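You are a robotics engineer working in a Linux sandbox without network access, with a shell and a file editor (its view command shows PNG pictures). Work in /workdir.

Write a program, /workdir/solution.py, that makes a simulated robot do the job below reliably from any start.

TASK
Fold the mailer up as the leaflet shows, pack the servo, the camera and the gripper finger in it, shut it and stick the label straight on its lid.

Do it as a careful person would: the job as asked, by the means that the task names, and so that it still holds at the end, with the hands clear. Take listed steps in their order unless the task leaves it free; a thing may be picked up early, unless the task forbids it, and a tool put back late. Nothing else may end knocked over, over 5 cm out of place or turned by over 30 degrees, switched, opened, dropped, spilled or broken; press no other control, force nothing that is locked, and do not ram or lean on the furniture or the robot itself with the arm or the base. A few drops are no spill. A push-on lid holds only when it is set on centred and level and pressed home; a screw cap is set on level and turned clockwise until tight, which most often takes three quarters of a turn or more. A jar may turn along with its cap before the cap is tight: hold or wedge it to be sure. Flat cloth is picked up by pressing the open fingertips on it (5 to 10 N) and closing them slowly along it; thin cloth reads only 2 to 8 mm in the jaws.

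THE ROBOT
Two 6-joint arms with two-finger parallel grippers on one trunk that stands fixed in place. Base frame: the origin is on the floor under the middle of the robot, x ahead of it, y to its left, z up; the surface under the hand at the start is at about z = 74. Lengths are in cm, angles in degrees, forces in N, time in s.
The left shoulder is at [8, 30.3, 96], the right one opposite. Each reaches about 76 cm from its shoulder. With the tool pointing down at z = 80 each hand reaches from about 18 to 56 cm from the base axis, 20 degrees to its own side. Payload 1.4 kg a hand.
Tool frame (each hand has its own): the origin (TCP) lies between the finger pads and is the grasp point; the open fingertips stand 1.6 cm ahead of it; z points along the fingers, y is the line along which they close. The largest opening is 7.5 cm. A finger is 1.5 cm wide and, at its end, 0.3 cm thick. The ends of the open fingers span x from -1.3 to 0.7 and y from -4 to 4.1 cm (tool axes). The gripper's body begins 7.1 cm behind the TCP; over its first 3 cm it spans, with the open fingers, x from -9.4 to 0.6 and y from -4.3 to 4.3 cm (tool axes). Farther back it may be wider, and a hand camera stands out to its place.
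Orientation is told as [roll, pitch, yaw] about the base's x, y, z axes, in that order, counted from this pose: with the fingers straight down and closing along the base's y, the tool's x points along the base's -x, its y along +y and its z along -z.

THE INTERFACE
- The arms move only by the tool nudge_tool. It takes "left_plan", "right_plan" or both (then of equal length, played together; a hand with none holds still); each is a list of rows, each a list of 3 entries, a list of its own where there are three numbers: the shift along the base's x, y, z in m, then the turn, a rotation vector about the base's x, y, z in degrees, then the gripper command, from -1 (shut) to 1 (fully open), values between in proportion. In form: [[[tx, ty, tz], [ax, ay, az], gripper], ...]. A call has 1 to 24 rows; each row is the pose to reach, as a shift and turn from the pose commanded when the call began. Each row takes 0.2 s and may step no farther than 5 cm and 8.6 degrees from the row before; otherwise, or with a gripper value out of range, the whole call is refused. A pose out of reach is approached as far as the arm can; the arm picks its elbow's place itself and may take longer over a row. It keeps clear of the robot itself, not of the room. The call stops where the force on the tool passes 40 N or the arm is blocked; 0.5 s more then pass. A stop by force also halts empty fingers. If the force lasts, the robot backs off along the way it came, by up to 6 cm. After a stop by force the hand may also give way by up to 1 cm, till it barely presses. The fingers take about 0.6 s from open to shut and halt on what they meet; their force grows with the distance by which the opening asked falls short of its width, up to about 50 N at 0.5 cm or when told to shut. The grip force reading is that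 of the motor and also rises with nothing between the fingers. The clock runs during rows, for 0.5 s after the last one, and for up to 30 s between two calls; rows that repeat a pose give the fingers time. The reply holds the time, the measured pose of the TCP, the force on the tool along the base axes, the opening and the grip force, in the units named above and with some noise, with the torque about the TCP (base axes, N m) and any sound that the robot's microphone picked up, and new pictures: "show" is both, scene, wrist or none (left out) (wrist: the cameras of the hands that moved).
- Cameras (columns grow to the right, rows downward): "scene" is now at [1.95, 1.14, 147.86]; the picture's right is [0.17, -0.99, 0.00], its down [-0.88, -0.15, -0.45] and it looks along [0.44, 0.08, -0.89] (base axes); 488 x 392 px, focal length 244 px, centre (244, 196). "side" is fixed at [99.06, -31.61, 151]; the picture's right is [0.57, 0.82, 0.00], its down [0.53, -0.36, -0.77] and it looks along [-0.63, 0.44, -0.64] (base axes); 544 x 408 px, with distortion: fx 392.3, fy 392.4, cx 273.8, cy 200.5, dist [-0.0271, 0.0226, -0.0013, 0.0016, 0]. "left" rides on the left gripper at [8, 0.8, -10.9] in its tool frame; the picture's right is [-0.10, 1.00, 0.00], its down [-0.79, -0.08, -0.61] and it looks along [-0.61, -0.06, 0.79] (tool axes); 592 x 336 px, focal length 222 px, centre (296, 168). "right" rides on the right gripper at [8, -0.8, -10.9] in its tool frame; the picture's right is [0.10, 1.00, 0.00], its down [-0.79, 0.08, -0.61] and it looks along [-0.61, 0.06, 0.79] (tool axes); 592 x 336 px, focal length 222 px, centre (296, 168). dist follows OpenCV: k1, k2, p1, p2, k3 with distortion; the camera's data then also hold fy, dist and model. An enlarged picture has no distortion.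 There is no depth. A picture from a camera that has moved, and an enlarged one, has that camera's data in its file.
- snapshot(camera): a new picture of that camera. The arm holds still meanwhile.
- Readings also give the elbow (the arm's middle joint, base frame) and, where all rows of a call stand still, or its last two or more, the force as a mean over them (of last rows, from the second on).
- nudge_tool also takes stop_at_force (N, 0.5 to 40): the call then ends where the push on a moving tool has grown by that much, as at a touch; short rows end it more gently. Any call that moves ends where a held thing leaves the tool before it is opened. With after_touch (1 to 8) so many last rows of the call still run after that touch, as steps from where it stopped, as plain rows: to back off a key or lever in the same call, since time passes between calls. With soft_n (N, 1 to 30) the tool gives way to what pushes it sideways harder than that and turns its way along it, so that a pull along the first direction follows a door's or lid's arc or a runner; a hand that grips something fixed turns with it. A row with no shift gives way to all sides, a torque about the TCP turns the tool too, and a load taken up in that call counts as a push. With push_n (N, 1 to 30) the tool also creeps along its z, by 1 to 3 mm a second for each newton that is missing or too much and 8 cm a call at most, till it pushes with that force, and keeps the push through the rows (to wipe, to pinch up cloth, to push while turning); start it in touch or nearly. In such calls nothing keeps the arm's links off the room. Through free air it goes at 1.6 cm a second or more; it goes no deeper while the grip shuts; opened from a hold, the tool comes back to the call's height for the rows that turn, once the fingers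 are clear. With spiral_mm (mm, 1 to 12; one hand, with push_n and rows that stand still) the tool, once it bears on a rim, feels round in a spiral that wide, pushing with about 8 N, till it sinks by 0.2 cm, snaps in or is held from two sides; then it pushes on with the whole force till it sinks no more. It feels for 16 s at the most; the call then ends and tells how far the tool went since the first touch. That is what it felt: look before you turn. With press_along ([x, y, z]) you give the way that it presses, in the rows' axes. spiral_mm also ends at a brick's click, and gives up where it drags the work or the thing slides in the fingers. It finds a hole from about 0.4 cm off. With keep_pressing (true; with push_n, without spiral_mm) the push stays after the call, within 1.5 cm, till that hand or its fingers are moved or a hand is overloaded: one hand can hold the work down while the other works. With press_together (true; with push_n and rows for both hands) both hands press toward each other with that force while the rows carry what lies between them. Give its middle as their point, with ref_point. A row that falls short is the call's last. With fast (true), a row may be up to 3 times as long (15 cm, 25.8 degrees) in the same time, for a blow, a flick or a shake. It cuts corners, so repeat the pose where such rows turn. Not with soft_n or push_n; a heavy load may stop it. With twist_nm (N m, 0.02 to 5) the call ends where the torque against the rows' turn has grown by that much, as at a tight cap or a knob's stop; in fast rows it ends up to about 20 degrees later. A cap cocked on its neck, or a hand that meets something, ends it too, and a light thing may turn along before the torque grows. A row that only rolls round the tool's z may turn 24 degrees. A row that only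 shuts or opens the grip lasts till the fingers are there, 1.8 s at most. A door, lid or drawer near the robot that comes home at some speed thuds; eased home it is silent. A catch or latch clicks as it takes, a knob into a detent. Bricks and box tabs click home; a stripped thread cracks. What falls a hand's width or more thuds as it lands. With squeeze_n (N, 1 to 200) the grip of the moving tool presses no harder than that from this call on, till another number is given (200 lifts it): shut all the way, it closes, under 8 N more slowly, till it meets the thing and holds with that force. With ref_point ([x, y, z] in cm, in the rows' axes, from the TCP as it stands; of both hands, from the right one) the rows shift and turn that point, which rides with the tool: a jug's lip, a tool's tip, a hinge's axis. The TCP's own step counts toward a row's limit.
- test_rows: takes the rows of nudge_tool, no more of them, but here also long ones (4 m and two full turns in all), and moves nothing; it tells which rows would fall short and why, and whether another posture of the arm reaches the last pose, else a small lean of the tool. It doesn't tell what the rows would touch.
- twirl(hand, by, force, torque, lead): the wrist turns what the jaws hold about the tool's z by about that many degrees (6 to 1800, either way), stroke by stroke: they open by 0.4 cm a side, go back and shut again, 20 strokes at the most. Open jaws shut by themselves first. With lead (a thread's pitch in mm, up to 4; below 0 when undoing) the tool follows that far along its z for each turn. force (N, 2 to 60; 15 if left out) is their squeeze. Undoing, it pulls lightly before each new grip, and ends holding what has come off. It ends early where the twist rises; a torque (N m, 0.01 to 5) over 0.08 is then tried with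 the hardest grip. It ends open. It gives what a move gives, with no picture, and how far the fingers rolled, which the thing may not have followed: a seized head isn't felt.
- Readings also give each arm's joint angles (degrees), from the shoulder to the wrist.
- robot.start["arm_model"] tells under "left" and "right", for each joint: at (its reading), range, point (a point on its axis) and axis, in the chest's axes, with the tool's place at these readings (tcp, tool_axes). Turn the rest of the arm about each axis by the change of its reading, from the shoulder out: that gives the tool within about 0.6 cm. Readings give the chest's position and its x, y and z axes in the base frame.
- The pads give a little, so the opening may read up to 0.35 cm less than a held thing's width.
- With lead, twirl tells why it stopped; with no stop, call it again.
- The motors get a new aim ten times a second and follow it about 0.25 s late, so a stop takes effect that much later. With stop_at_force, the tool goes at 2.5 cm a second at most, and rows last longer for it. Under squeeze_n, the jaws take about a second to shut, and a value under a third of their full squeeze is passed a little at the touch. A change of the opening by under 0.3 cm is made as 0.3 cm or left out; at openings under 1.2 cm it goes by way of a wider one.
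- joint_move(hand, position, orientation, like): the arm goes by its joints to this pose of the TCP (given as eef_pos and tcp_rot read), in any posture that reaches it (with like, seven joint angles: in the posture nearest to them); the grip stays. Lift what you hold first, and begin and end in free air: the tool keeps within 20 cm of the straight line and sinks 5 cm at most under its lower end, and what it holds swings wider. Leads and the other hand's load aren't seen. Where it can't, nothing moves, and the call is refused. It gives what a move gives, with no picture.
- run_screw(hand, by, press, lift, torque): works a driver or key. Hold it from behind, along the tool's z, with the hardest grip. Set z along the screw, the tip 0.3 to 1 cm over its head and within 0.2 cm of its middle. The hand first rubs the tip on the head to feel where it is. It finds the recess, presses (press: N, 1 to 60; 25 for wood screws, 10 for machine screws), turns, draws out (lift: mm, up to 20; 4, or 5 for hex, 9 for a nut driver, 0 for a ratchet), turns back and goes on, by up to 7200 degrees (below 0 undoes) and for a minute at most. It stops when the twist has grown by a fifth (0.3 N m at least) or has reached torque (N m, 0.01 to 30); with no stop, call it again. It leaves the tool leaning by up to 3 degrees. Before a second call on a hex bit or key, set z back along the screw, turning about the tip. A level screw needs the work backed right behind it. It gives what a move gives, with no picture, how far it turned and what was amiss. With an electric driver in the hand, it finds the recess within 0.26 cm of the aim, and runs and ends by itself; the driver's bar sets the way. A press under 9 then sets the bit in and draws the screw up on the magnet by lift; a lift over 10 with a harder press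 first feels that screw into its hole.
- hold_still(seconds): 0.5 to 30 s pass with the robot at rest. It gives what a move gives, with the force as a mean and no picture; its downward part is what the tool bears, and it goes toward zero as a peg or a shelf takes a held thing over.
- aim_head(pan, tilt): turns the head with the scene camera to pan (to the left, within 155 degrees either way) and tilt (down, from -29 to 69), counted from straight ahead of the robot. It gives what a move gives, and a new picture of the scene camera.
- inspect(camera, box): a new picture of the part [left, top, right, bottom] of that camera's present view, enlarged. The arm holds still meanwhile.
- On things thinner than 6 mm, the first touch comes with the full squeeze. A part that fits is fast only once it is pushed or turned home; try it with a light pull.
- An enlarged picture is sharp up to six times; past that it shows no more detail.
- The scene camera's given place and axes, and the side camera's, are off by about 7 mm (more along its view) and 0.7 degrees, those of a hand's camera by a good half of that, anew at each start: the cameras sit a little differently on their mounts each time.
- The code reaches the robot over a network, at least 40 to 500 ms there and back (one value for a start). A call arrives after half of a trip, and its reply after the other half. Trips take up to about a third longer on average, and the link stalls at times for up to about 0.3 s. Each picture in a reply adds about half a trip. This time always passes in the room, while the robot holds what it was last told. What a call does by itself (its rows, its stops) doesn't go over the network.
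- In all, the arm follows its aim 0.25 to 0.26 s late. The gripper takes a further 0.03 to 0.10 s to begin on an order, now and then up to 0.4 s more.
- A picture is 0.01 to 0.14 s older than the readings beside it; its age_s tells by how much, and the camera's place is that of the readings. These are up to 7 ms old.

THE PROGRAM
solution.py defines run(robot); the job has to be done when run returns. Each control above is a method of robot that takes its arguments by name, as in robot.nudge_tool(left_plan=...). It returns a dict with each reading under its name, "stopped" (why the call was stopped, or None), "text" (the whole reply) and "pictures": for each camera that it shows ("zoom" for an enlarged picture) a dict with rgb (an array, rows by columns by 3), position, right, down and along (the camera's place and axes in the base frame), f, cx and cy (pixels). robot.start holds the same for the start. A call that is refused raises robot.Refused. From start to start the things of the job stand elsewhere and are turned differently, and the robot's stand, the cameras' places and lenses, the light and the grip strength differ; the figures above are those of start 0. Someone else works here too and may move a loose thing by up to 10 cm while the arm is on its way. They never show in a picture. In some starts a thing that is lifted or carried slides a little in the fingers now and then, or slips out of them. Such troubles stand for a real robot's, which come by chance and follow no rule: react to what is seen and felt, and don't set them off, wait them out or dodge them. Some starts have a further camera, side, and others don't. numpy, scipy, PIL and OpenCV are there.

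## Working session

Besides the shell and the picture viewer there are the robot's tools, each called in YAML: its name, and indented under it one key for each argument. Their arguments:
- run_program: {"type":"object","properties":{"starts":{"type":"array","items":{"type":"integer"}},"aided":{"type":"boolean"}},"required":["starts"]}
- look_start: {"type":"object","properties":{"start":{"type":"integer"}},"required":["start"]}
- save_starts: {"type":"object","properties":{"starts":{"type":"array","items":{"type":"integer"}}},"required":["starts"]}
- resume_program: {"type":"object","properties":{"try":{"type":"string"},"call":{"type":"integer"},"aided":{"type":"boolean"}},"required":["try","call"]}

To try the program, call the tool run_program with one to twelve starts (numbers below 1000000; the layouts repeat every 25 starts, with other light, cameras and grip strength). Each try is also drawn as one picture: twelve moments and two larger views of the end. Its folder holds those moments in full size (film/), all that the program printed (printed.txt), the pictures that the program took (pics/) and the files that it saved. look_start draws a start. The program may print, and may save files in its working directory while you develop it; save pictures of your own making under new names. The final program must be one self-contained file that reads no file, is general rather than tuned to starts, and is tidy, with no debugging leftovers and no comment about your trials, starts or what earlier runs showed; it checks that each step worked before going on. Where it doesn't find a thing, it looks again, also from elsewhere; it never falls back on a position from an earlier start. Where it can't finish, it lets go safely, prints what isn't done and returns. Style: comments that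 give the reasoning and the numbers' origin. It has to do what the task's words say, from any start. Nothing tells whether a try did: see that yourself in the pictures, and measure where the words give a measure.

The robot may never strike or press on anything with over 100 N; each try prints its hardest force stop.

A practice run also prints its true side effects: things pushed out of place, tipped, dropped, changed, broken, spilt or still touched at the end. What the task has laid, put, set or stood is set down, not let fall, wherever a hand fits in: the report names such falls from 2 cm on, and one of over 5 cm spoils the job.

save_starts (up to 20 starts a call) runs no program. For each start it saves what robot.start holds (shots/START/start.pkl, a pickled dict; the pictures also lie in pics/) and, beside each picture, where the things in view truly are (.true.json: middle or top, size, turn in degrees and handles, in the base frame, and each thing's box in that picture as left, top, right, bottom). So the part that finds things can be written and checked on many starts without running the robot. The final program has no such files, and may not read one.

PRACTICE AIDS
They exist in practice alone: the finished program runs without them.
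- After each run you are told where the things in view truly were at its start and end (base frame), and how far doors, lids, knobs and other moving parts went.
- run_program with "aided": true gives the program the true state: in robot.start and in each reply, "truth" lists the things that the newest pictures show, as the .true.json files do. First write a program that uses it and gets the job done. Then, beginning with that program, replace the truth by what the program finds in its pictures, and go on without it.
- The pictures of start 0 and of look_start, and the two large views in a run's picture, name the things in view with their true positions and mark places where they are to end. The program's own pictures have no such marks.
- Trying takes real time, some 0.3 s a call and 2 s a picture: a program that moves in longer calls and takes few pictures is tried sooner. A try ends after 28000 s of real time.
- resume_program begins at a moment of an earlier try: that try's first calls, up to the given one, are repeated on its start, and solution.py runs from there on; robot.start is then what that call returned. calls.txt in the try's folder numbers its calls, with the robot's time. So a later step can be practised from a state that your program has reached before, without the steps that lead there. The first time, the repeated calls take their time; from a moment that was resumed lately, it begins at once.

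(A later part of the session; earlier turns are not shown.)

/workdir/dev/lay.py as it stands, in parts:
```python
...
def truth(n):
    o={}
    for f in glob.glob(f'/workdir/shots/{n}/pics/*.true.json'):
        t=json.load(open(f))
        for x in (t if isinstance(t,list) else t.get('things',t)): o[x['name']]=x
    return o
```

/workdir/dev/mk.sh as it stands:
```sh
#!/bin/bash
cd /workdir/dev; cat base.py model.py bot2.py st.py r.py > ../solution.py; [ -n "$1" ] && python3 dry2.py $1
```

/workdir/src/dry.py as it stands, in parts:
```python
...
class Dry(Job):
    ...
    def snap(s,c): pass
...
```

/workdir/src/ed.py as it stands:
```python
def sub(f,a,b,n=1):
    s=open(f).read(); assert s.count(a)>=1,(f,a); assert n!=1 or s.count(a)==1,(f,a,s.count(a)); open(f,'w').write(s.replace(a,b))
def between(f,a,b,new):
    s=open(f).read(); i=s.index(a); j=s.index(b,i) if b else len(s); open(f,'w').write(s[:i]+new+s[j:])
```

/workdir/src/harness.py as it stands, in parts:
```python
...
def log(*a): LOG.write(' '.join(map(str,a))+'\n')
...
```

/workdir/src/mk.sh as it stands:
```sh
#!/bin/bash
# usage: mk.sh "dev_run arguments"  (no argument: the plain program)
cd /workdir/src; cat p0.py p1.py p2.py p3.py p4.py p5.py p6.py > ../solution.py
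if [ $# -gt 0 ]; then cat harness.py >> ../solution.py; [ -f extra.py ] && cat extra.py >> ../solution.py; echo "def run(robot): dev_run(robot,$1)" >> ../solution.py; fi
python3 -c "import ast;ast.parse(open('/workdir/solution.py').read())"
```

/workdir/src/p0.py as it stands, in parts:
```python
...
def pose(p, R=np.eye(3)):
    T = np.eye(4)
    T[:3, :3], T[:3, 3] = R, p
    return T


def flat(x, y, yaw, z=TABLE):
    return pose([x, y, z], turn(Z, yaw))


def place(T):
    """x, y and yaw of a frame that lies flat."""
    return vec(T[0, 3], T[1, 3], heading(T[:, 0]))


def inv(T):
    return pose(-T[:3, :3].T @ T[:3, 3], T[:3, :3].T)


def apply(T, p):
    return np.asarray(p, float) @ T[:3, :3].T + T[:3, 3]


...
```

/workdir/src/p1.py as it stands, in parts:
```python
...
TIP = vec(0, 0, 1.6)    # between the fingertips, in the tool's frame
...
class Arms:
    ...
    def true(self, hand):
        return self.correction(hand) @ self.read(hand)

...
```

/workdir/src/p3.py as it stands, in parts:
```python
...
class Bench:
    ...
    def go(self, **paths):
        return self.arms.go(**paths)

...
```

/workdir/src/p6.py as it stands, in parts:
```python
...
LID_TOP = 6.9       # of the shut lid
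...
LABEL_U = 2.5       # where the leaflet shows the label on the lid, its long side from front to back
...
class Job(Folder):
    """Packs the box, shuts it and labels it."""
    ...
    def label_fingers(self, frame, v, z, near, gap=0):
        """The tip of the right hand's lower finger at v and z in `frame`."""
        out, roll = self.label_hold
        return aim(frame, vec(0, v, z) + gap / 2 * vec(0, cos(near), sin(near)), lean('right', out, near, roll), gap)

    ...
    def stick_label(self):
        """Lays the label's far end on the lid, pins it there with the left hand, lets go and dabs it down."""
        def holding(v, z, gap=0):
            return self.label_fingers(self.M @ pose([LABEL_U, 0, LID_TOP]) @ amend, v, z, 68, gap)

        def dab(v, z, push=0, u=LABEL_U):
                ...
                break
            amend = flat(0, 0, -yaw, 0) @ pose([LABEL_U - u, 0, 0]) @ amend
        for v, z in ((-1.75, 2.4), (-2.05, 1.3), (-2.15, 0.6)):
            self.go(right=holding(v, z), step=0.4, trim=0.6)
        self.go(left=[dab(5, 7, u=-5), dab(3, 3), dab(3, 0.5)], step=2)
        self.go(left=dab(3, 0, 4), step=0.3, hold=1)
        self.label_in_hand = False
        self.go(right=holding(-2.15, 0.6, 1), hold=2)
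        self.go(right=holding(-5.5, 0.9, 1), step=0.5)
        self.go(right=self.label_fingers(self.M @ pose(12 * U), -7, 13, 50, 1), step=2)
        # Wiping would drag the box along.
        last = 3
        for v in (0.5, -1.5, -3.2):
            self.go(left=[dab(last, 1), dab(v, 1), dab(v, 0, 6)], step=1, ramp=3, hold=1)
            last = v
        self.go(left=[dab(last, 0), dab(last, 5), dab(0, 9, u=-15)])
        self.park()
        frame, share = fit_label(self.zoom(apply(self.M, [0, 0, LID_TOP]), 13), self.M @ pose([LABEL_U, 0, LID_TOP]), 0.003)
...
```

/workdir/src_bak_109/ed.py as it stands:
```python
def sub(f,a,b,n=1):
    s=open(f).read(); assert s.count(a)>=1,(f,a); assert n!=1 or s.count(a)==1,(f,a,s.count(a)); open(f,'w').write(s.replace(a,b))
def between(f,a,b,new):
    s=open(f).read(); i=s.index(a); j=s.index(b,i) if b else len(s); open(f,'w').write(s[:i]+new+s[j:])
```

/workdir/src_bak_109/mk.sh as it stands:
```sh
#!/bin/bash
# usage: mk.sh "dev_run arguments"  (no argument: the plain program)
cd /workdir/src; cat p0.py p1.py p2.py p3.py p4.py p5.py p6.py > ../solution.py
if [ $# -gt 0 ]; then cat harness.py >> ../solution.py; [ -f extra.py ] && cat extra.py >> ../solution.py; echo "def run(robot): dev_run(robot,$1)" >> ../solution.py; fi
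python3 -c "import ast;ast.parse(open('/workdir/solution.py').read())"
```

```bash
cd /workdir/src; python3 - <<'E'
import sys; sys.path.insert(0,'/workdir/src')
from ed import *
sub('p6.py',"""        def holding(v, z, gap=0):
            return self.label_fingers(self.M @ pose([LABEL_U, 0, LID_TOP]) @ amend, v, z, 68, gap)
""","""        def holding(v, z, gap=0, near=68):
            return self.label_fingers(self.M @ pose([LABEL_U, 0, LID_TOP]) @ amend, v, z, near, gap)
""")
sub('p6.py',"""        self.go(right=holding(-5.5, 0.9, 1), step=0.5)
""","""        # On the way back the wrist rises, to pass over the robot's own beam.
        self.go(right=[holding(-3.2, 0.7, 1, 66), holding(-5.5, 0.9, 1, 59)], step=0.5)
""")
E
cat > extra.py <<'E'
def _end(job):
    job.snap('right'); t=PROXY.truth['label']; T=job.arms.true('right')@pose(TIP); log('HELD',job.label_hold,apply(inv(T),t['centre']),t['yaw']-place(job.label)[2],t['tilt'])
def _virt(job):
    s=int(os.getcwd().split('start')[-1])
    job.M=flat(41.8,1,-82 if s%2 else -88); job.look=lambda *a,**k:False
    try: job.stick_label()
    except Failed as e: log('VIRT',e)
Job.steps=lambda job:[('cal',[job.calibrate]),('label',[job.take_label,partial(_end,job),partial(_virt,job)])]
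E
./mk.sh "tries=1"
```

```text
(no output)
```

run_program:
  starts: [231,206,261,286,271,203,212,234]
  aided: true

```text
start 231: the program ran to its end; ended at 103 s after 43 calls; force stops 0; side effects: none; picture: runs/114_start231/film.png
truly, at the start (base frame, cm): mailer middle [40.1, -6.8, 74.1], turned -117.0 degrees; servo middle [30.7, 17.1, 74.9], turned -54.0 degrees; mailer inside top [40.4, -7.0, 74.3], turned -117.0 degrees; camera middle [48.5, 21.3, 74.9], turned 25.0 degrees; gripper finger middle [40.1, 31.6, 74.9], turned -34.0 degrees; label middle [46.0, -45.5, 81.5], turned -68.0 degrees; mailer left front ear middle [37.2, 8.4, 74.1], turned to -0.0 degrees (shut 90.0, open 0.0); mailer front wall middle [31.6, -2.5, 74.1], turned to 0.0 degrees (shut 90.0, open 0.0); mailer left outer wall middle [46.1, 5.0, 74.1], turned to 0.0 degrees (shut 90.0, open 0.0); mailer right front ear middle [26.1, -13.5, 74.1], turned to -0.0 degrees (shut 90.0, open 0.0); mailer left wall top middle [47.8, 8.3, 74.1], turned to 0.0 degrees (shut 90.0, open 0.0); mailer right outer wall middle [34.1, -18.6, 74.1], turned to 0.0 degrees (shut 90.0, open 0.0); mailer right wall top middle [32.4, -22.0, 74.1], turned to 0.0 degrees (shut 90.0, open 0.0); mailer left inner wall middle [49.4, 11.6, 74.1], turned to 0.0 degrees (shut 90.0, open 0.0); mailer right inner wall middle [30.7, -25.2, 74.1], turned to 0.0 degrees (shut 90.0, open 0.0); mailer right back ear middle [42.9, -22.0, 74.1], turned to 0.0 degrees (shut 90.0, open 0.0)
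truly, at the end (base frame, cm): mailer middle [40.1, -6.8, 74.1], turned -117.0 degrees; servo middle [30.7, 17.1, 74.9], turned -54.0 degrees; mailer inside top [40.4, -7.0, 74.3], turned -117.0 degrees; camera middle [48.5, 21.3, 74.9], turned 25.0 degrees; gripper finger middle [40.1, 31.6, 74.9], turned -34.0 degrees; label middle [40.9, -7.7, 74.3], turned 31.0 degrees; mailer right inner wall middle [30.7, -25.2, 74.1], turned to 0.0 degrees (shut 90.0, open 0.0); mailer right wall top middle [32.4, -22.0, 74.1], turned to 0.0 degrees (shut 90.0, open 0.0); mailer right outer wall middle [34.1, -18.6, 74.1], turned to -0.0 degrees (shut 90.0, open 0.0); label feeder middle [49.9, -43.9, 77.7], turned -68.0 degrees; mailer right back ear middle [42.9, -22.0, 74.1], turned to 0.0 degrees (shut 90.0, open 0.0); mailer right front ear middle [26.1, -13.5, 74.1], turned to -0.0 degrees (shut 90.0, open 0.0); light switch rocker middle [60.0, 48.4, 119.3], turned to 7.0 degrees (shut -7.0, open 7.0); mailer right lid wing middle [51.9, -25.5, 74.1], turned to 0.0 degrees (shut 90.0, open 0.0); mailer left front ear middle [37.2, 8.4, 74.1], turned to -0.0 degrees (shut 90.0, open 0.0)
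truly, parts that move: mailer left front ear turns from 90 (shut) to 0 (open) degrees: -0 at the start, -0 to -0 on the way, -0 at the end; mailer front wall turns from 90 (shut) to 0 (open) degrees: 0 at the start, 0 to 0 on the way, 0 at the end; mailer left outer wall turns from 90 (shut) to 0 (open) degrees: 0 at the start, 0 to 0 on the way, -0 at the end; mailer right front ear turns from 90 (shut) to 0 (open) degrees: -0 at the start, -0 to -0 on the way, -0 at the end; mailer left wall top turns from 90 (shut) to 0 (open) degrees: 0 at the start, 0 to 0 on the way, 0 at the end; mailer right outer wall turns from 90 (shut) to 0 (open) degrees: 0 at the start, 0 to 0 on the way, -0 at the end; mailer right wall top turns from 90 (shut) to 0 (open) degrees: 0 at the start, 0 to 0 on the way, 0 at the end; mailer left inner wall turns from 90 (shut) to 0 (open) degrees: 0 at the start, 0 to 0 on the way, 0 at the end

start 206: the program ran to its end; ended at 84 s after 43 calls; force stops 0; side effects: spares label is still touched; picture: runs/114_start206/film.png
truly, at the start (base frame, cm): mailer middle [40.1, -6.8, 74.1], turned -117.0 degrees; servo middle [30.7, 17.1, 74.9], turned -54.0 degrees; mailer inside top [40.4, -7.0, 74.3], turned -117.0 degrees; camera middle [48.5, 21.3, 74.9], turned 25.0 degrees; gripper finger middle [40.1, 31.6, 74.9], turned -34.0 degrees; label middle [46.0, -45.5, 81.5], turned -68.0 degrees; mailer left front ear middle [37.2, 8.4, 74.1], turned to -0.0 degrees (shut 90.0, open 0.0); mailer right front ear middle [26.1, -13.5, 74.1], turned to -0.0 degrees (shut 90.0, open 0.0); mailer front wall middle [31.6, -2.5, 74.1], turned to 0.0 degrees (shut 90.0, open 0.0); mailer right outer wall middle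 [34.1, -18.6, 74.1], turned to 0.0 degrees (shut 90.0, open 0.0); mailer left inner wall middle [49.4, 11.6, 74.1], turned to 0.0 degrees (shut 90.0, open 0.0); mailer left wall top middle [47.8, 8.3, 74.1], turned to 0.0 degrees (shut 90.0, open 0.0); mailer right wall top middle [32.4, -22.0, 74.1], turned to 0.0 degrees (shut 90.0, open 0.0); mailer left outer wall middle [46.1, 5.0, 74.1], turned to 0.0 degrees (shut 90.0, open 0.0); mailer right inner wall middle [30.7, -25.2, 74.1], turned to 0.0 degrees (shut 90.0, open 0.0); mailer right back ear middle [42.9, -22.0, 74.1], turned to 0.0 degrees (shut 90.0, open 0.0)
truly, at the end (base frame, cm): mailer middle [40.1, -6.8, 74.1], turned -117.0 degrees; servo middle [30.7, 17.1, 74.9], turned -54.0 degrees; mailer inside top [40.4, -7.0, 74.3], turned -117.0 degrees; camera middle [48.5, 21.3, 74.9], turned 25.0 degrees; gripper finger middle [40.1, 31.6, 74.9], turned -34.0 degrees; label middle [25.1, -38.4, 97.8], turned 10.0 degrees; mailer right inner wall middle [30.7, -25.2, 74.1], turned to 0.0 degrees (shut 90.0, open 0.0); mailer right wall top middle [32.4, -22.0, 74.1], turned to 0.0 degrees (shut 90.0, open 0.0); mailer right outer wall middle [34.1, -18.6, 74.1], turned to 0.0 degrees (shut 90.0, open 0.0); label feeder middle [50.0, -43.9, 77.7], turned -68.0 degrees; mailer right back ear middle [42.9, -22.0, 74.1], turned to 0.0 degrees (shut 90.0, open 0.0); mailer right front ear middle [26.1, -13.5, 74.1], turned to -0.0 degrees (shut 90.0, open 0.0); light switch rocker middle [60.0, 48.4, 119.3], turned to 7.0 degrees (shut -7.0, open 7.0); mailer right lid wing middle [51.9, -25.5, 74.1], turned to 0.0 degrees (shut 90.0, open 0.0); mailer left front ear middle [37.2, 8.4, 74.1], turned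 to -0.0 degrees (shut 90.0, open 0.0)
truly, parts that move: mailer left front ear turns from 90 (shut) to 0 (open) degrees: -0 at the start, -0 to -0 on the way, -0 at the end; mailer right front ear turns from 90 (shut) to 0 (open) degrees: -0 at the start, -0 to -0 on the way, -0 at the end; mailer front wall turns from 90 (shut) to 0 (open) degrees: 0 at the start, 0 to 0 on the way, 0 at the end; mailer right outer wall turns from 90 (shut) to 0 (open) degrees: 0 at the start, 0 to 0 on the way, 0 at the end; mailer left inner wall turns from 90 (shut) to 0 (open) degrees: 0 at the start, 0 to 0 on the way, 0 at the end; mailer left wall top turns from 90 (shut) to 0 (open) degrees: 0 at the start, 0 to 0 on the way, 0 at the end; mailer right wall top turns from 90 (shut) to 0 (open) degrees: 0 at the start, 0 to 0 on the way, 0 at the end; mailer left outer wall turns from 90 (shut) to 0 (open) degrees: 0 at the start, 0 to 0 on the way, 0 at the end

start 261: the program ran to its end; ended at 83 s after 41 calls; force stops 0; side effects: spares label is still touched; picture: runs/114_start261/film.png
truly, at the start (base frame, cm): mailer middle [33.0, -9.2, 74.1], turned -96.0 degrees; servo middle [38.5, 22.0, 74.9], turned 145.0 degrees; mailer inside top [33.4, -9.2, 74.3], turned -96.0 degrees; camera middle [47.9, 11.9, 74.9], turned 33.0 degrees; gripper finger middle [20.4, 11.2, 74.9], turned -14.0 degrees; label middle [37.0, -49.2, 81.5], turned -83.0 degrees; mailer right outer wall middle [31.7, -22.4, 74.1], turned to 0.0 degrees (shut 90.0, open 0.0); mailer front wall middle [23.6, -8.2, 74.1], turned to 0.0 degrees (shut 90.0, open 0.0); mailer left front ear middle [24.9, 4.0, 74.1], turned to -0.0 degrees (shut 90.0, open 0.0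); mailer right front ear middle [22.4, -20.4, 74.1], turned to -0.0 degrees (shut 90.0, open 0.0); mailer left wall top middle [34.8, 7.7, 74.1], turned to 0.0 degrees (shut 90.0, open 0.0); mailer right wall top middle [31.3, -26.1, 74.1], turned to 0.0 degrees (shut 90.0, open 0.0); mailer left inner wall middle [35.1, 11.4, 74.1], turned to 0.0 degrees (shut 90.0, open 0.0); mailer left outer wall middle [34.4, 4.0, 74.1], turned to 0.0 degrees (shut 90.0, open 0.0); mailer back wall middle [42.5, -10.2, 74.1], turned to -0.0 degrees (shut 90.0, open 0.0); mailer right back ear middle [41.2, -22.3, 74.1], turned to 0.0 degrees (shut 90.0, open 0.0)
truly, at the end (base frame, cm): mailer middle [33.0, -9.2, 74.1], turned -96.0 degrees; servo middle [38.5, 22.0, 74.9], turned 145.0 degrees; mailer inside top [33.4, -9.2, 74.3], turned -96.0 degrees; camera middle [47.9, 11.9, 74.9], turned 33.0 degrees; gripper finger middle [20.4, 11.2, 74.9], turned -14.0 degrees; label middle [25.6, -37.6, 97.4], turned 10.0 degrees; mailer right inner wall middle [30.9, -29.7, 74.1], turned to 0.0 degrees (shut 90.0, open 0.0); mailer right wall top middle [31.3, -26.1, 74.1], turned to 0.0 degrees (shut 90.0, open 0.0); label feeder middle [41.2, -48.7, 77.7], turned -83.0 degrees; mailer right outer wall middle [31.7, -22.4, 74.1], turned to 0.0 degrees (shut 90.0, open 0.0); mailer right front ear middle [22.4, -20.4, 74.1], turned to -0.0 degrees (shut 90.0, open 0.0); mailer right back ear middle [41.2, -22.3, 74.1], turned to 0.0 degrees (shut 90.0, open 0.0); light switch rocker middle [55.0, 48.4, 119.3], turned to 7.0 degrees (shut -7.0, open 7.0); mailer front wall middle [23.6, -8.2, 74.1], turned to 0.0 degrees (shut 90.0, open 0.0); mailer left inner wall middle [35.1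, 11.4, 74.1], turned to 0.0 degrees (shut 90.0, open 0.0); mailer right lid wing middle [50.8, -22.3, 74.1], turned to 0.0 degrees (shut 90.0, open 0.0)
truly, parts that move: mailer right outer wall turns from 90 (shut) to 0 (open) degrees: 0 at the start, 0 to 0 on the way, 0 at the end; mailer front wall turns from 90 (shut) to 0 (open) degrees: 0 at the start, 0 to 0 on the way, 0 at the end; mailer left front ear turns from 90 (shut) to 0 (open) degrees: -0 at the start, -0 to -0 on the way, -0 at the end; mailer right front ear turns from 90 (shut) to 0 (open) degrees: -0 at the start, -0 to -0 on the way, -0 at the end; mailer left wall top turns from 90 (shut) to 0 (open) degrees: 0 at the start, 0 to 0 on the way, 0 at the end; mailer right wall top turns from 90 (shut) to 0 (open) degrees: 0 at the start, 0 to 0 on the way, 0 at the end; mailer left inner wall turns from 90 (shut) to 0 (open) degrees: 0 at the start, 0 to 0 on the way, 0 at the end; mailer left outer wall turns from 90 (shut) to 0 (open) degrees: 0 at the start, 0 to 0 on the way, 0 at the end

start 286: the program ran to its end; ended at 83 s after 41 calls; force stops 0; side effects: spares label is still touched; picture: runs/114_start286/film.png
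truly, at the start (base frame, cm): mailer middle [33.0, -9.2, 74.1], turned -96.0 degrees; servo middle [38.5, 22.0, 74.9], turned 145.0 degrees; mailer inside top [33.4, -9.2, 74.3], turned -96.0 degrees; camera middle [47.9, 11.9, 74.9], turned 33.0 degrees; gripper finger middle [20.4, 11.2, 74.9], turned -14.0 degrees; label middle [37.0, -49.2, 81.5], turned -83.0 degrees; mailer left front ear middle [24.9, 4.0, 74.1], turned to -0.0 degrees (shut 90.0, open 0.0); mailer right outer wall middle [31.7, -22.4, 74.1], turned to 0.0 degrees (shut 90.0, open 0.0); mailer left wall top middle [34.8, 7.7, 74.1], turned to 0.0 degrees (shut 90.0, open 0.0); mailer left outer wall middle [34.4, 4.0, 74.1], turned to 0.0 degrees (shut 90.0, open 0.0); mailer right wall top middle [31.3, -26.1, 74.1], turned to 0.0 degrees (shut 90.0, open 0.0); mailer right back ear middle [41.2, -22.3, 74.1], turned to 0.0 degrees (shut 90.0, open 0.0); mailer left inner wall middle [35.1, 11.4, 74.1], turned to 0.0 degrees (shut 90.0, open 0.0); mailer right inner wall middle [30.9, -29.7, 74.1], turned to 0.0 degrees (shut 90.0, open 0.0); mailer right front ear middle [22.4, -20.4, 74.1], turned to -0.0 degrees (shut 90.0, open 0.0); mailer back wall middle [42.5, -10.2, 74.1], turned to -0.0 degrees (shut 90.0, open 0.0)
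truly, at the end (base frame, cm): mailer middle [33.0, -9.2, 74.1], turned -96.0 degrees; servo middle [38.5, 22.0, 74.9], turned 145.0 degrees; mailer inside top [33.4, -9.2, 74.3], turned -96.0 degrees; camera middle [47.9, 11.9, 74.9], turned 33.0 degrees; gripper finger middle [20.4, 11.2, 74.9], turned -14.0 degrees; label middle [25.3, -39.0, 96.6], turned 94.0 degrees; mailer right inner wall middle [30.9, -29.7, 74.1], turned to 0.0 degrees (shut 90.0, open 0.0); mailer right wall top middle [31.3, -26.1, 74.1], turned to 0.0 degrees (shut 90.0, open 0.0); label feeder middle [41.2, -48.7, 77.7], turned -83.0 degrees; mailer right outer wall middle [31.7, -22.4, 74.1], turned to -0.0 degrees (shut 90.0, open 0.0); mailer right front ear middle [22.4, -20.4, 74.1], turned to -0.0 degrees (shut 90.0, open 0.0); mailer right back ear middle [41.2, -22.3, 74.1], turned to 0.0 degrees (shut 90.0, open 0.0); light switch rocker middle [55.0, 48.4, 119.3], turned to 7.0 degrees (shut -7.0, open 7.0); mailer left inner wall middle [35.1, 11.4, 74.1], turned to 0.0 degrees (shut 90.0, open 0.0); mailer front wall middle [23.6, -8.2, 74.1], turned to 0.0 degrees (shut 90.0, open 0.0); mailer right lid wing middle [50.8, -22.3, 74.1], turned to 0.0 degrees (shut 90.0, open 0.0)
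truly, parts that move: mailer left front ear turns from 90 (shut) to 0 (open) degrees: -0 at the start, -0 to -0 on the way, -0 at the end; mailer right outer wall turns from 90 (shut) to 0 (open) degrees: 0 at the start, 0 to 0 on the way, -0 at the end; mailer left wall top turns from 90 (shut) to 0 (open) degrees: 0 at the start, 0 to 0 on the way, 0 at the end; mailer left outer wall turns from 90 (shut) to 0 (open) degrees: 0 at the start, 0 to 0 on the way, -0 at the end; mailer right wall top turns from 90 (shut) to 0 (open) degrees: 0 at the start, 0 to 0 on the way, 0 at the end; mailer right back ear turns from 90 (shut) to 0 (open) degrees: 0 at the start, 0 to 0 on the way, 0 at the end; mailer left inner wall turns from 90 (shut) to 0 (open) degrees: 0 at the start, 0 to 0 on the way, 0 at the end; mailer right inner wall turns from 90 (shut) to 0 (open) degrees: 0 at the start, 0 to 0 on the way, 0 at the end

start 271: the program ran to its end; ended at 86 s after 43 calls; force stops 0; side effects: spares label is still touched; picture: runs/114_start271/film.png
truly, at the start (base frame, cm): mailer middle [53.3, -4.4, 74.1], turned 141.0 degrees; servo middle [58.1, 19.0, 74.9], turned 118.0 degrees; mailer inside top [53.0, -4.7, 74.3], turned 141.0 degrees; camera middle [44.2, 28.8, 74.9], turned 86.0 degrees; gripper finger middle [34.3, 21.2, 74.9], turned 70.0 degrees; label middle [40.0, -48.2, 81.5], turned -77.0 degrees; mailer right lid wing middle [32.6, -12.2, 74.1], turned to 0.0 degrees (shut 90.0, open 0.0); mailer right inner wall middle [37.2, 8.5, 74.1], turned to 0.0 degrees (shut 90.0, open 0.0); mailer right back ear middle [37.8, -4.1, 74.1], turned to 0.0 degrees (shut 90.0, open 0.0); mailer right wall top middle [40.1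, 6.2, 74.1], turned to 0.0 degrees (shut 90.0, open 0.0); mailer lid middle [41.4, -19.2, 74.1], turned to -0.0 degrees (shut 90.0, open 0.0); mailer right outer wall middle [43.0, 3.9, 74.1], turned to 0.0 degrees (shut 90.0, open 0.0); mailer right front ear middle [49.6, 10.6, 74.1], turned to -0.0 degrees (shut 90.0, open 0.0); mailer back wall middle [47.3, -11.9, 74.1], turned to -0.0 degrees (shut 90.0, open 0.0); mailer tuck flap middle [35.8, -26.2, 74.1], turned to -0.0 degrees (shut 90.0, open 0.0); mailer left lid wing middle [50.1, -26.3, 74.1], turned to 0.0 degrees (shut 90.0, open 0.0)
truly, at the end (base frame, cm): mailer middle [53.3, -4.4, 74.1], turned 141.0 degrees; servo middle [58.1, 19.0, 74.9], turned 118.0 degrees; mailer inside top [53.0, -4.7, 74.3], turned 141.0 degrees; camera middle [44.2, 28.8, 74.9], turned 86.0 degrees; gripper finger middle [34.3, 21.2, 74.9], turned 70.0 degrees; label middle [25.2, -38.1, 97.1], turned 11.0 degrees; mailer tuck flap middle [35.8, -26.2, 74.1], turned to -0.0 degrees (shut 90.0, open 0.0); label feeder middle [44.2, -47.2, 77.7], turned -77.0 degrees; mailer lid middle [41.4, -19.2, 74.1], turned to 0.0 degrees (shut 90.0, open 0.0); mailer right lid wing middle [32.6, -12.2, 74.1], turned to 0.0 degrees (shut 90.0, open 0.0); mailer left lid wing middle [50.1, -26.3, 74.1], turned to 0.0 degrees (shut 90.0, open 0.0); light switch rocker middle [60.0, 53.4, 119.3], turned to 7.0 degrees (shut -7.0, open 7.0); mailer right inner wall middle [37.2, 8.5, 74.1], turned to 0.0 degrees (shut 90.0, open 0.0); mailer back wall middle [47.3, -11.9, 74.1], turned to -0.0 degrees (shut 90.0, open 0.0)
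truly, parts that move: mailer right lid wing turns from 90 (shut) to 0 (open) degrees: 0 at the start, 0 to 0 on the way, 0 at the end; mailer right inner wall turns from 90 (shut) to 0 (open) degrees: 0 at the start, 0 to 0 on the way, 0 at the end; mailer right back ear turns from 90 (shut) to 0 (open) degrees: 0 at the start, 0 to 0 on the way, 0 at the end; mailer right wall top turns from 90 (shut) to 0 (open) degrees: 0 at the start, 0 to 0 on the way, 0 at the end; mailer lid turns from 90 (shut) to 0 (open) degrees: -0 at the start, -0 to -0 on the way, 0 at the end; mailer right outer wall turns from 90 (shut) to 0 (open) degrees: 0 at the start, 0 to 0 on the way, -0 at the end; mailer right front ear turns from 90 (shut) to 0 (open) degrees: -0 at the start, -0 to -0 on the way, -0 at the end; mailer back wall turns from 90 (shut) to 0 (open) degrees: -0 at the start, -0 to -0 on the way, -0 at the end

start 203: the program ran to its end; ended at 81 s after 43 calls; force stops 0; side effects: spares label is still touched; picture: runs/114_start203/film.png
truly, at the start (base frame, cm): mailer middle [35.7, 3.3, 74.1], turned -99.0 degrees; servo middle [50.4, 47.1, 74.9], turned 143.0 degrees; mailer inside top [36.1, 3.2, 74.3], turned -99.0 degrees; camera middle [39.7, 33.0, 74.9], turned 81.0 degrees; gripper finger middle [39.8, 43.7, 74.9], turned 123.0 degrees; label middle [54.6, -33.5, 81.5], turned -64.0 degrees; mailer right front ear middle [24.5, -7.3, 74.1], turned to -0.0 degrees (shut 90.0, open 0.0); mailer front wall middle [26.3, 4.8, 74.1], turned to 0.0 degrees (shut 90.0, open 0.0); mailer right outer wall middle [33.6, -9.8, 74.1], turned to 0.0 degrees (shut 90.0, open 0.0); mailer right wall top middle [33.0, -13.5, 74.1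], turned to 0.0 degrees (shut 90.0, open 0.0); mailer right inner wall middle [32.4, -17.1, 74.1], turned to 0.0 degrees (shut 90.0, open 0.0); mailer right back ear middle [43.1, -10.3, 74.1], turned to 0.0 degrees (shut 90.0, open 0.0); mailer back wall middle [45.1, 1.8, 74.1], turned to -0.0 degrees (shut 90.0, open 0.0); mailer left front ear middle [28.3, 16.9, 74.1], turned to -0.0 degrees (shut 90.0, open 0.0); mailer left outer wall middle [37.8, 16.4, 74.1], turned to 0.0 degrees (shut 90.0, open 0.0); mailer left wall top middle [38.4, 20.1, 74.1], turned to 0.0 degrees (shut 90.0, open 0.0)
truly, at the end (base frame, cm): mailer middle [35.7, 3.3, 74.1], turned -99.0 degrees; servo middle [50.4, 47.1, 74.9], turned 143.0 degrees; mailer inside top [36.1, 3.2, 74.3], turned -99.0 degrees; camera middle [39.7, 33.0, 74.9], turned 81.0 degrees; gripper finger middle [39.8, 43.7, 74.9], turned 123.0 degrees; label middle [26.2, -38.3, 98.3], turned 10.0 degrees; mailer left inner wall middle [38.9, 23.7, 74.1], turned to 0.0 degrees (shut 90.0, open 0.0); mailer left front ear middle [28.3, 16.9, 74.1], turned to -0.0 degrees (shut 90.0, open 0.0); mailer left wall top middle [38.4, 20.1, 74.1], turned to 0.0 degrees (shut 90.0, open 0.0); mailer right inner wall middle [32.4, -17.1, 74.1], turned to 0.0 degrees (shut 90.0, open 0.0); mailer left outer wall middle [37.8, 16.4, 74.1], turned to 0.0 degrees (shut 90.0, open 0.0); mailer right wall top middle [33.0, -13.5, 74.1], turned to 0.0 degrees (shut 90.0, open 0.0); mailer right outer wall middle [33.6, -9.8, 74.1], turned to 0.0 degrees (shut 90.0, open 0.0); mailer right front ear middle [24.5, -7.3, 74.1], turned to -0.0 degrees (shut 90.0, open 0.0); label feeder middle [58.5, -31.6, 77.7], turned -64.0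 degrees; mailer left back ear middle [46.9, 13.9, 74.1], turned to 0.0 degrees (shut 90.0, open 0.0)
truly, parts that move: mailer right front ear turns from 90 (shut) to 0 (open) degrees: -0 at the start, -0 to -0 on the way, -0 at the end; mailer front wall turns from 90 (shut) to 0 (open) degrees: 0 at the start, 0 to 0 on the way, 0 at the end; mailer right outer wall turns from 90 (shut) to 0 (open) degrees: 0 at the start, 0 to 0 on the way, 0 at the end; mailer right wall top turns from 90 (shut) to 0 (open) degrees: 0 at the start, 0 to 0 on the way, 0 at the end; mailer right inner wall turns from 90 (shut) to 0 (open) degrees: 0 at the start, 0 to 0 on the way, 0 at the end; mailer right back ear turns from 90 (shut) to 0 (open) degrees: 0 at the start, 0 to 0 on the way, 0 at the end; mailer back wall turns from 90 (shut) to 0 (open) degrees: -0 at the start, -0 to -0 on the way, -0 at the end; mailer left front ear turns from 90 (shut) to 0 (open) degrees: -0 at the start, -0 to -0 on the way, -0 at the end

start 212: the program ran to its end; ended at 85 s after 41 calls; force stops 0; side effects: spares label is still touched; picture: runs/114_start212/film.png
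truly, at the start (base frame, cm): mailer middle [39.2, -10.4, 74.1], turned 25.0 degrees; servo middle [50.3, 18.3, 74.9], turned 139.0 degrees; mailer inside top [39.0, -10.0, 74.3], turned 25.0 degrees; camera middle [34.7, 35.3, 74.9], turned 63.0 degrees; gripper finger middle [49.8, 35.0, 74.9], turned -145.0 degrees; label middle [54.2, -39.6, 81.5], turned -71.0 degrees; mailer back wall middle [35.1, -1.7, 74.1], turned to -0.0 degrees (shut 90.0, open 0.0); mailer left outer wall middle [27.2, -16.1, 74.1], turned to -0.0 degrees (shut 90.0, open 0.0); mailer left back ear middle [24.1, -7.1, 74.1], turned to 0.0 degrees (shut 90.0, open 0.0); mailer tuck flap middle [27.2, 14.9, 74.1], turned to -0.0 degrees (shut 90.0, open 0.0); mailer left wall top middle [23.9, -17.7, 74.1], turned to -0.0 degrees (shut 90.0, open 0.0); mailer lid middle [31.0, 6.7, 74.1], turned to -0.0 degrees (shut 90.0, open 0.0); mailer front wall middle [43.3, -19.0, 74.1], turned to 0.0 degrees (shut 90.0, open 0.0); mailer left front ear middle [32.2, -24.1, 74.1], turned to -0.0 degrees (shut 90.0, open 0.0); mailer right lid wing middle [41.2, 11.6, 74.1], turned to 0.0 degrees (shut 90.0, open 0.0); mailer left inner wall middle [20.5, -19.3, 74.1], turned to -0.0 degrees (shut 90.0, open 0.0)
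truly, at the end (base frame, cm): mailer middle [39.2, -10.4, 74.1], turned 25.0 degrees; servo middle [50.3, 18.3, 74.9], turned 139.0 degrees; mailer inside top [39.0, -10.0, 74.3], turned 25.0 degrees; camera middle [34.7, 35.3, 74.9], turned 63.0 degrees; gripper finger middle [49.8, 35.0, 74.9], turned -145.0 degrees; label middle [26.0, -37.9, 98.0], turned 11.0 degrees; mailer left front ear middle [32.2, -24.1, 74.1], turned to -0.0 degrees (shut 90.0, open 0.0); mailer left inner wall middle [20.5, -19.3, 74.1], turned to -0.0 degrees (shut 90.0, open 0.0); mailer left wall top middle [23.9, -17.7, 74.1], turned to -0.0 degrees (shut 90.0, open 0.0); mailer left outer wall middle [27.2, -16.1, 74.1], turned to -0.0 degrees (shut 90.0, open 0.0); mailer tuck flap middle [27.2, 14.9, 74.1], turned to -0.0 degrees (shut 90.0, open 0.0); mailer front wall middle [43.3, -19.0, 74.1], turned to 0.0 degrees (shut 90.0, open 0.0); label feeder middle [58.3, -38.2, 77.7], turned -71.0 degrees; mailer left back ear middle [24.1, -7.1, 74.1], turned to 0.0 degrees (shut 90.0, open 0.0); mailer right lid wing middle [41.2, 11.6, 74.1], turned to 0.0 degrees (shut 90.0, open 0.0); mailer lid middle [31.0, 6.7, 74.1], turned to -0.0 degrees (shut 90.0, open 0.0)
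truly, parts that move: mailer back wall turns from 90 (shut) to 0 (open) degrees: -0 at the start, -0 to -0 on the way, -0 at the end; mailer left outer wall turns from 90 (shut) to 0 (open) degrees: -0 at the start, -0 to -0 on the way, -0 at the end; mailer left back ear turns from 90 (shut) to 0 (open) degrees: 0 at the start, 0 to 0 on the way, 0 at the end; mailer tuck flap turns from 90 (shut) to 0 (open) degrees: -0 at the start, -0 to -0 on the way, -0 at the end; mailer left wall top turns from 90 (shut) to 0 (open) degrees: -0 at the start, -0 to -0 on the way, -0 at the end; mailer lid turns from 90 (shut) to 0 (open) degrees: -0 at the start, -0 to -0 on the way, -0 at the end; mailer front wall turns from 90 (shut) to 0 (open) degrees: 0 at the start, 0 to 0 on the way, 0 at the end; mailer left front ear turns from 90 (shut) to 0 (open) degrees: -0 at the start, -0 to -0 on the way, -0 at the end

start 234: the program ran to its end; ended at 86 s after 43 calls; force stops 0; side effects: spares label is still touched; picture: runs/114_start234/film.png
truly, at the start (base frame, cm): mailer middle [41.5, -2.2, 74.1], turned -100.0 degrees; servo middle [28.5, 40.4, 74.9], turned 28.0 degrees; mailer inside top [41.9, -2.3, 74.3], turned -100.0 degrees; camera middle [27.8, 25.1, 74.9], turned 112.0 degrees; gripper finger middle [45.3, 44.8, 74.9], turned 16.0 degrees; label middle [33.0, -38.2, 81.5], turned -105.0 degrees; mailer front wall middle [32.1, -0.5, 74.1], turned to 0.0 degrees (shut 90.0, open 0.0); mailer right front ear middle [30.0, -12.6, 74.1], turned to -0.0 degrees (shut 90.0, open 0.0); mailer left front ear middle [34.4, 11.6, 74.1], turned to -0.0 degrees (shut 90.0, open 0.0); mailer right outer wall middle [39.1, -15.2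, 74.1], turned to 0.0 degrees (shut 90.0, open 0.0); mailer left inner wall middle [45.2, 18.1, 74.1], turned to 0.0 degrees (shut 90.0, open 0.0); mailer left wall top middle [44.5, 14.5, 74.1], turned to 0.0 degrees (shut 90.0, open 0.0); mailer right wall top middle [38.5, -18.9, 74.1], turned to 0.0 degrees (shut 90.0, open 0.0); mailer left outer wall middle [43.9, 10.8, 74.1], turned to 0.0 degrees (shut 90.0, open 0.0); mailer right inner wall middle [37.8, -22.5, 74.1], turned to 0.0 degrees (shut 90.0, open 0.0); mailer back wall middle [50.9, -3.9, 74.1], turned to -0.0 degrees (shut 90.0, open 0.0)
truly, at the end (base frame, cm): mailer middle [41.5, -2.2, 74.1], turned -100.0 degrees; servo middle [28.5, 40.4, 74.9], turned 28.0 degrees; mailer inside top [41.9, -2.3, 74.3], turned -100.0 degrees; camera middle [27.8, 25.1, 74.9], turned 112.0 degrees; gripper finger middle [45.3, 44.8, 74.9], turned 16.0 degrees; label middle [25.4, -38.5, 97.3], turned -170.0 degrees; label feeder middle [37.1, -39.3, 77.7], turned -105.0 degrees; mailer right inner wall middle [37.8, -22.5, 74.1], turned to 0.0 degrees (shut 90.0, open 0.0); mailer right wall top middle [38.5, -18.9, 74.1], turned to 0.0 degrees (shut 90.0, open 0.0); mailer right front ear middle [30.0, -12.6, 74.1], turned to -0.0 degrees (shut 90.0, open 0.0); mailer right outer wall middle [39.1, -15.2, 74.1], turned to 0.0 degrees (shut 90.0, open 0.0); mailer left front ear middle [34.4, 11.6, 74.1], turned to -0.0 degrees (shut 90.0, open 0.0); mailer left inner wall middle [45.2, 18.1, 74.1], turned to 0.0 degrees (shut 90.0, open 0.0); light switch rocker middle [55.0, 58.4, 119.3], turned to 7.0 degrees (shut -7.0, open 7.0); mailer left wall top middle [44.5, 14.5, 74.1], turned to 0.0 degrees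 (shut 90.0, open 0.0); mailer right back ear middle [48.6, -15.9, 74.1], turned to 0.0 degrees (shut 90.0, open 0.0)
truly, parts that move: mailer front wall turns from 90 (shut) to 0 (open) degrees: 0 at the start, 0 to 0 on the way, 0 at the end; mailer right front ear turns from 90 (shut) to 0 (open) degrees: -0 at the start, -0 to -0 on the way, -0 at the end; mailer left front ear turns from 90 (shut) to 0 (open) degrees: -0 at the start, -0 to -0 on the way, -0 at the end; mailer right outer wall turns from 90 (shut) to 0 (open) degrees: 0 at the start, 0 to 0 on the way, 0 at the end; mailer left inner wall turns from 90 (shut) to 0 (open) degrees: 0 at the start, 0 to 0 on the way, 0 at the end; mailer left wall top turns from 90 (shut) to 0 (open) degrees: 0 at the start, 0 to 0 on the way, 0 at the end; mailer right wall top turns from 90 (shut) to 0 (open) degrees: 0 at the start, 0 to 0 on the way, 0 at the end; mailer left outer wall turns from 90 (shut) to 0 (open) degrees: 0 at the start, 0 to 0 on the way, 0 at the end
```

```bash
cd /workdir/runs; for d in 114_*; do echo "## $d"; grep -E "HELD|FAILED|VIRT" $d/log.txt | cut -c1-200; done; sed -n '/=== 1,0/,$p' 114_start206/log.txt | cut -c1-220;  sed -n '/=== 1,2/,$p' 114_start261/log.txt | cut -c1-220; sed -n '/=== 1,2/,$p' 114_start234/log.txt | cut -c1-220
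```

```text
## 114_start203
HELD (10, -90) [-0.9 -0.1  2.3] -0.7326057531895742 60
VIRT the label is not on the lid
## 114_start206
HELD (10, -90) [-0.8 -0.6  2.3] -0.9967933539761304 60
VIRT the label is not on the lid
## 114_start212
HELD (10, -90) [-0.7 -0.3  2.9] -0.30715900282933717 60
VIRT the label is not on the lid
## 114_start231
HELD (10, -90) [-1.  -0.7  2.9] -1.0616187726215998 60
VIRT the label is not on the lid
## 114_start234
HELD (0, 90) [ 0.  -0.3  2.6] -0.3475084596979201 61
VIRT the label is not on the lid
## 114_start261
HELD (10, -90) [-0.4 -0.3  2.6] 0.393766735864304 59
VIRT the label is not on the lid
## 114_start271
HELD (10, -90) [-0.5 -0.3  2.9] -0.4360687065562985 59
VIRT the label is not on the lid
## 114_start286
HELD (10, -90) [-0.5  0.2  3.3] -0.3543088896128097 60
VIRT the label is not on the lid
=== 1,0 label call 11 t 22 23:55:21
13 LABEL 0.98 [ 45.8 -45.3 -68.2] 81.50 ([46.0, -45.5, 81.5], -68.0)
14   r[35.5,19.7,12.6] e[0,0,0] F[0,0,-1] g4.00  
15 LABEL 0.93 [ 45.7 -45.5 -68. ] 82.40 ([46.0, -45.5, 81.5], -68.0)
16   r[35.0,20.5,8.2] e[0.1,0.1,0] F[1,0,1] g4.00  
17   r[34.7,20.5,8.2] e[-0.1,0,0] F[1,-1,0] g4.00  
18   r[33.5,21.5,8.2] e[-0.1,-0.1,0] F[-1,-1,0] g4.00  
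19   r[32.8,21.9,9.9] e[0.3,-0.4,-0.2] F[1,-3,0] g4.00  LAB(46.1,-45.5,8.2,-68) 
20   r[33.8,21.3,9.0] e[0,0.1,0] F[-1,1,0] g03  LAB(45.9,-45.6,8.8,-68,t5) 
21   r[31.6,23.1,14.2] e[-0.1,-0.1,-0.2] F[0,0,-1] g03  LAB(47.1,-45.2,11.8,-69,t60) 
22   r[31.5,23.0,18.2] e[-0.2,-0.1,-0.2] F[0,0,-1] g03  LAB(47.0,-45.2,15.8,-69,t60) 
=== 1,1 label call 22 t 47 23:56:03
HELD (10, -90) [-0.8 -0.6  2.3] -0.9967933539761304 60
=== 1,2 label call 23 t 47 23:56:04
24   r[18.0,-3.0,18.1] e[0,0,0.1] F[0,1,0] g03  LAB(41.1,-17.3,16.7,-89,t50) 
25   l[-11.1,4.8,13.8] e[-0.1,-0.2,-0.1] F[-1,-3,0] g00 r[2.5,-1.8,12.7] e[0,0,-0.2] F[1,0,1] g03  LAB(42.4,-1.5,11.5,-89,t28) 
26   r[2.5,-1.7,11.4] e[0,0.1,-0.1] F[1,0,1] g03  LAB(42.4,-1.4,10.2,-89,t27) 
27 LABEL 0.77 [ 42.5  -1.2 -89.6] 84.34 ([42.4, -1.4, 84.2], -89.0)
27 LABEL 0.78 [ 42.7  -1.2 -89.6] 84.00 ([42.4, -1.4, 84.2], -89.0)
27 LABEL 0.65 [ 42.1  -1.2 -89.7] 84.34 ([42.4, -1.4, 84.2], -89.0)
28   r[2.8,-2.0,11.5] e[-0.1,-0.2,0] F[-1,0,0] g03  LAB(42.0,-1.5,10.3,-87,t28) 
29 LABEL 0.77 [ 41.9  -1.2 -87.4] 84.68 ([42.0, -1.5, 84.3], -87.0)
29 LABEL 0.77 [ 41.9  -1.2 -87.4] 84.68 ([42.0, -1.5, 84.3], -87.0)
29 LABEL 0.78 [ 42.1  -1.2 -87.3] 84.34 ([42.0, -1.5, 84.3], -87.0)
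30   r[2.9,-1.7,9.3] e[0,0.1,0] F[1,-1,1] g03  LAB(42.4,-1.6,8.1,-87,t28) 
31   r[2.8,-2.1,8.2] e[-0.1,-0.1,0] F[1,0,2] g03  LAB(42.1,-1.7,6.9,-87,t28) 
32   r[2.9,-2.3,7.5] e[0,-0.1,0] F[1,0,2] g03  LAB(41.9,-1.8,6.1,-87,t28) 
33   l[2.5,3.1,7.4] e[0,0.1,0] F[-1,-2,1] g00  
34   l[1.5,2.2,4.9] e[-1.0,-0.8,-2.0] F[1,2,1] g00  LAB(41.6,-1.8,5.7,-87,t37) 
35   r[2.9,-2.0,7.9] e[0,-0.1,-0.1] F[1,0,-2] g1.04  LAB(41.1,-1.7,5.2,-84,t57) 
36   r[2.9,-5.4,8.2] e[0,-0.2,0] F[0,1,-2] g1.04  LAB(37.5,-1.9,5.6,-81,t64) 
37   r[12.0,-6.6,13.4] e[0,0,0] F[0,1,-1] g1.04  LAB(36.1,-11.1,11.1,-83,t73) 
38   l[1.1,-0.7,4.6] e[-1.4,-1.2,-2.3] F[1,1,0] g00 a[-3,4,0]  
39   l[1.0,-2.8,4.5] e[-1.5,-1.3,-2.4] F[1,1,0] g00 a[-2,4,1]  
40   l[1.0,-4.5,4.6] e[-1.5,-1.3,-2.3] F[0,0,0] g00 a[-2,4,0]  
41   l[-15.1,-0.1,15.9] e[-0.1,-0.1,0] F[0,1,0] g00  
42   l[-37.6,-15.6,26.2] e[-0.1,-0.1,0.2] F[0,1,0] g00 r[38.5,-18.3,25.9] e[0.1,-0.1,-0.1] F[0,0,0] g03  LAB(25.1,-38.5,23.8,10,t91) 
43 LABEL 0.04 [ 41.9  -2.6 -91.7] 80.90 ([25.1, -38.4, 97.8], 10.0)
VIRT the label is not on the lid
=== end call 43 t 84 23:57:28
STATE Ri=0 Rt=0 Ro=0 Rbe=0 Rfe=-0 Rw=0 Lfe=-0 Lt=0 Lo=0 Li=0 F=0 B=-0 lid=-0 flap=-0 Lbe=0 Lw=0
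=== 1,2 label call 23 t 47 23:55:39
24   r[17.9,-3.2,17.7] e[-0.1,-0.2,-0.3] F[0,1,1] g01  LAB(42.9,-16.7,15.9,-81,t50) 
25   l[-11.0,5.0,14.0] e[0,0,0.1] F[-1,-3,0] g00 r[2.7,-1.8,12.8] e[0.2,0,-0.1] F[1,-2,1] g01  LAB(42.8,-1.2,11.4,-81,t28) 
26   r[2.5,-1.7,11.4] e[0,0.1,-0.1] F[1,0,0] g01  LAB(42.9,-1.1,10.0,-81,t27) 
27 LABEL 0.66 [ 42.6  -1.1 -81. ] 84.34 ([42.9, -1.1, 84.0], -81.0)
27 LABEL 0.66 [ 42.6  -1.1 -81. ] 84.34 ([42.9, -1.1, 84.0], -81.0)
27 LABEL 0.65 [ 42.4  -1.1 -81.2] 84.68 ([42.9, -1.1, 84.0], -81.0)
28   r[2.4,-1.7,9.4] e[-0.1,0,0.1] F[1,0,1] g01  LAB(43.0,-1.0,8.0,-81,t28) 
29   r[2.4,-2.0,8.2] e[-0.1,0.1,0] F[0,1,0] g01  LAB(42.7,-1.1,6.7,-80,t28) 
30   r[2.6,-2.3,7.4] e[0.1,-0.1,-0.1] F[0,0,0] g01  LAB(42.4,-1.3,6.0,-80,t28) 
31   l[2.7,2.9,7.5] e[0.2,-0.1,0.1] F[0,0,1] g00  
32   l[1.4,1.9,5.3] e[-1.1,-1.1,-1.6] F[-1,-1,0] g00  LAB(42.2,-1.4,5.7,-80,t35) 
33   r[2.5,-2.0,7.9] e[0,0,-0.1] F[0,0,-1] g1.02  
34   r[2.6,-5.3,8.3] e[0.1,-0.1,0] F[0,0,-2] g1.02  LAB(38.9,-1.8,6.1,-80,t36) 
35   r[11.9,-6.4,13.5] e[-0.1,0.3,0.1] F[-1,-1,-2] g1.02  LAB(38.7,-11.1,11.3,-81,t44) 
36   l[0.8,-0.7,4.4] e[-1.7,-1.2,-2.5] F[0,0,0] g00 a[-3,4,1]  
37   l[0.9,-2.6,4.5] e[-1.6,-1.1,-2.4] F[-2,-1,1] g00 a[-2,5,0]  
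38   l[0.9,-4.4,4.8] e[-1.6,-1.2,-2.1] F[0,0,2] g00 a[-2,5,1]  
39   l[-15.3,-0.4,15.5] e[-0.3,-0.4,-0.4] F[0,-2,-2] g00  
40   l[-39.0,-11.6,26.2] e[0,-0.1,0.2] F[0,1,1] g00 r[36.0,-22.0,25.8] e[-0.3,0,-0.2] F[0,0,0] g01  LAB(25.7,-37.6,23.4,10,t91) 
41 LABEL 0.09 [ 40.9  -1.6 -95.5] 80.90 ([25.6, -37.6, 97.4], 10.0)
VIRT the label is not on the lid
=== end call 41 t 82 23:56:55
STATE Ri=0 Rt=0 Ro=0 Rfe=-0 Rbe=0 Li=0 F=0 Lt=0 Lo=0 Lfe=-0 B=-0 Rw=0 Lbe=0 lid=-0 Lw=0
=== 1,2 label call 23 t 49 23:55:40
24   r[18.2,-3.2,17.7] e[0.2,-0.2,-0.3] F[1,0,-1] g02  LAB(41.3,-17.2,16.1,-89,t49) 
25   l[-10.9,4.7,13.9] e[0.1,-0.3,0] F[-2,-4,0] g00 r[2.8,-1.9,12.8] e[0.3,-0.1,-0.1] F[0,-1,1] g02  LAB(42.7,-1.5,11.5,-89,t28) 
26   r[2.4,-1.9,11.4] e[-0.1,-0.1,-0.1] F[1,-1,1] g02  LAB(42.7,-1.2,10.2,-88,t27) 
27 LABEL 0.80 [ 42.4  -1.2 -89.5] 84.34 ([42.7, -1.2, 84.2], -88.0)
27 LABEL 0.68 [ 41.7  -1.2 -89.7] 84.68 ([42.7, -1.2, 84.2], -88.0)
27 LABEL 0.79 [ 42.4  -1.2 -89.5] 84.34 ([42.7, -1.2, 84.2], -88.0)
28   r[2.9,-1.8,11.4] e[0,0,-0.1] F[-1,0,-1] g02  
29 LABEL 0.79 [ 42.2  -1.3 -87.9] 84.34 ([42.5, -1.4, 84.1], -87.0)
29 LABEL 0.75 [ 41.9  -1.3 -88.3] 84.68 ([42.5, -1.4, 84.1], -87.0)
29 LABEL 0.70 [ 41.3  -1.3 -88.1] 85.02 ([42.5, -1.4, 84.1], -87.0)
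30   r[2.7,-1.6,9.5] e[-0.1,0.1,0.2] F[1,-1,2] g02  LAB(42.8,-1.3,8.2,-87,t28) 
31   r[2.7,-1.9,8.2] e[-0.1,0.1,0] F[0,0,0] g02  LAB(42.7,-1.4,6.9,-87,t28) 
32   r[2.7,-2.0,7.7] e[-0.2,0.1,0.2] F[1,-2,2] g02  LAB(42.6,-1.4,6.3,-87,t27) 
33   l[2.5,2.9,7.4] e[0,-0.1,0] F[1,0,0] g00  
34   l[1.6,2.2,5.1] e[-0.9,-0.8,-1.8] F[-1,-1,0] g00  LAB(42.1,-1.5,5.6,-87,t43) 
35   r[2.8,-1.9,7.8] e[-0.1,0.1,-0.2] F[-1,1,0] g1.01  LAB(41.2,-1.5,4.8,-87,t67) 
36   r[2.9,-5.2,8.2] e[0,0,0] F[0,1,-1] g1.01  LAB(37.6,-2.0,5.3,-87,t75) 
37   r[12.1,-6.7,13.5] e[0.1,0,0.1] F[-1,0,0] g1.01  LAB(35.9,-11.1,10.8,-88,t83) 
38   l[0.9,-0.6,4.6] e[-1.6,-1.1,-2.3] F[-1,0,1] g00 a[-2,4,0]  
39   l[1.0,-2.6,4.7] e[-1.5,-1.1,-2.2] F[0,0,1] g00 a[-2,4,0]  
40   l[0.9,-4.4,4.6] e[-1.6,-1.2,-2.3] F[0,0,0] g00 a[-3,4,0]  
41   l[-15.2,-0.1,15.7] e[-0.2,-0.1,-0.2] F[0,-2,-1] g00  
42   l[-37.5,-15.6,25.9] e[0.1,-0.1,-0.1] F[1,1,-1] g00 r[38.5,-18.2,25.8] e[0.2,0,-0.2] F[-2,0,-1] g05  LAB(25.4,-38.5,23.3,-170,t89) 
43 LABEL 0.00 [ 41.9  -1.5 -88. ] 80.90 ([25.4, -38.5, 97.3], -170.0)
VIRT the label is not on the lid
=== end call 43 t 86 23:56:59
STATE Ri=0 Rt=0 Rfe=-0 Ro=0 Lfe=-0 Li=0 Lt=0 Rbe=0 Lo=0 Lbe=0 F=0 Rw=0 B=-0 lid=-0
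```

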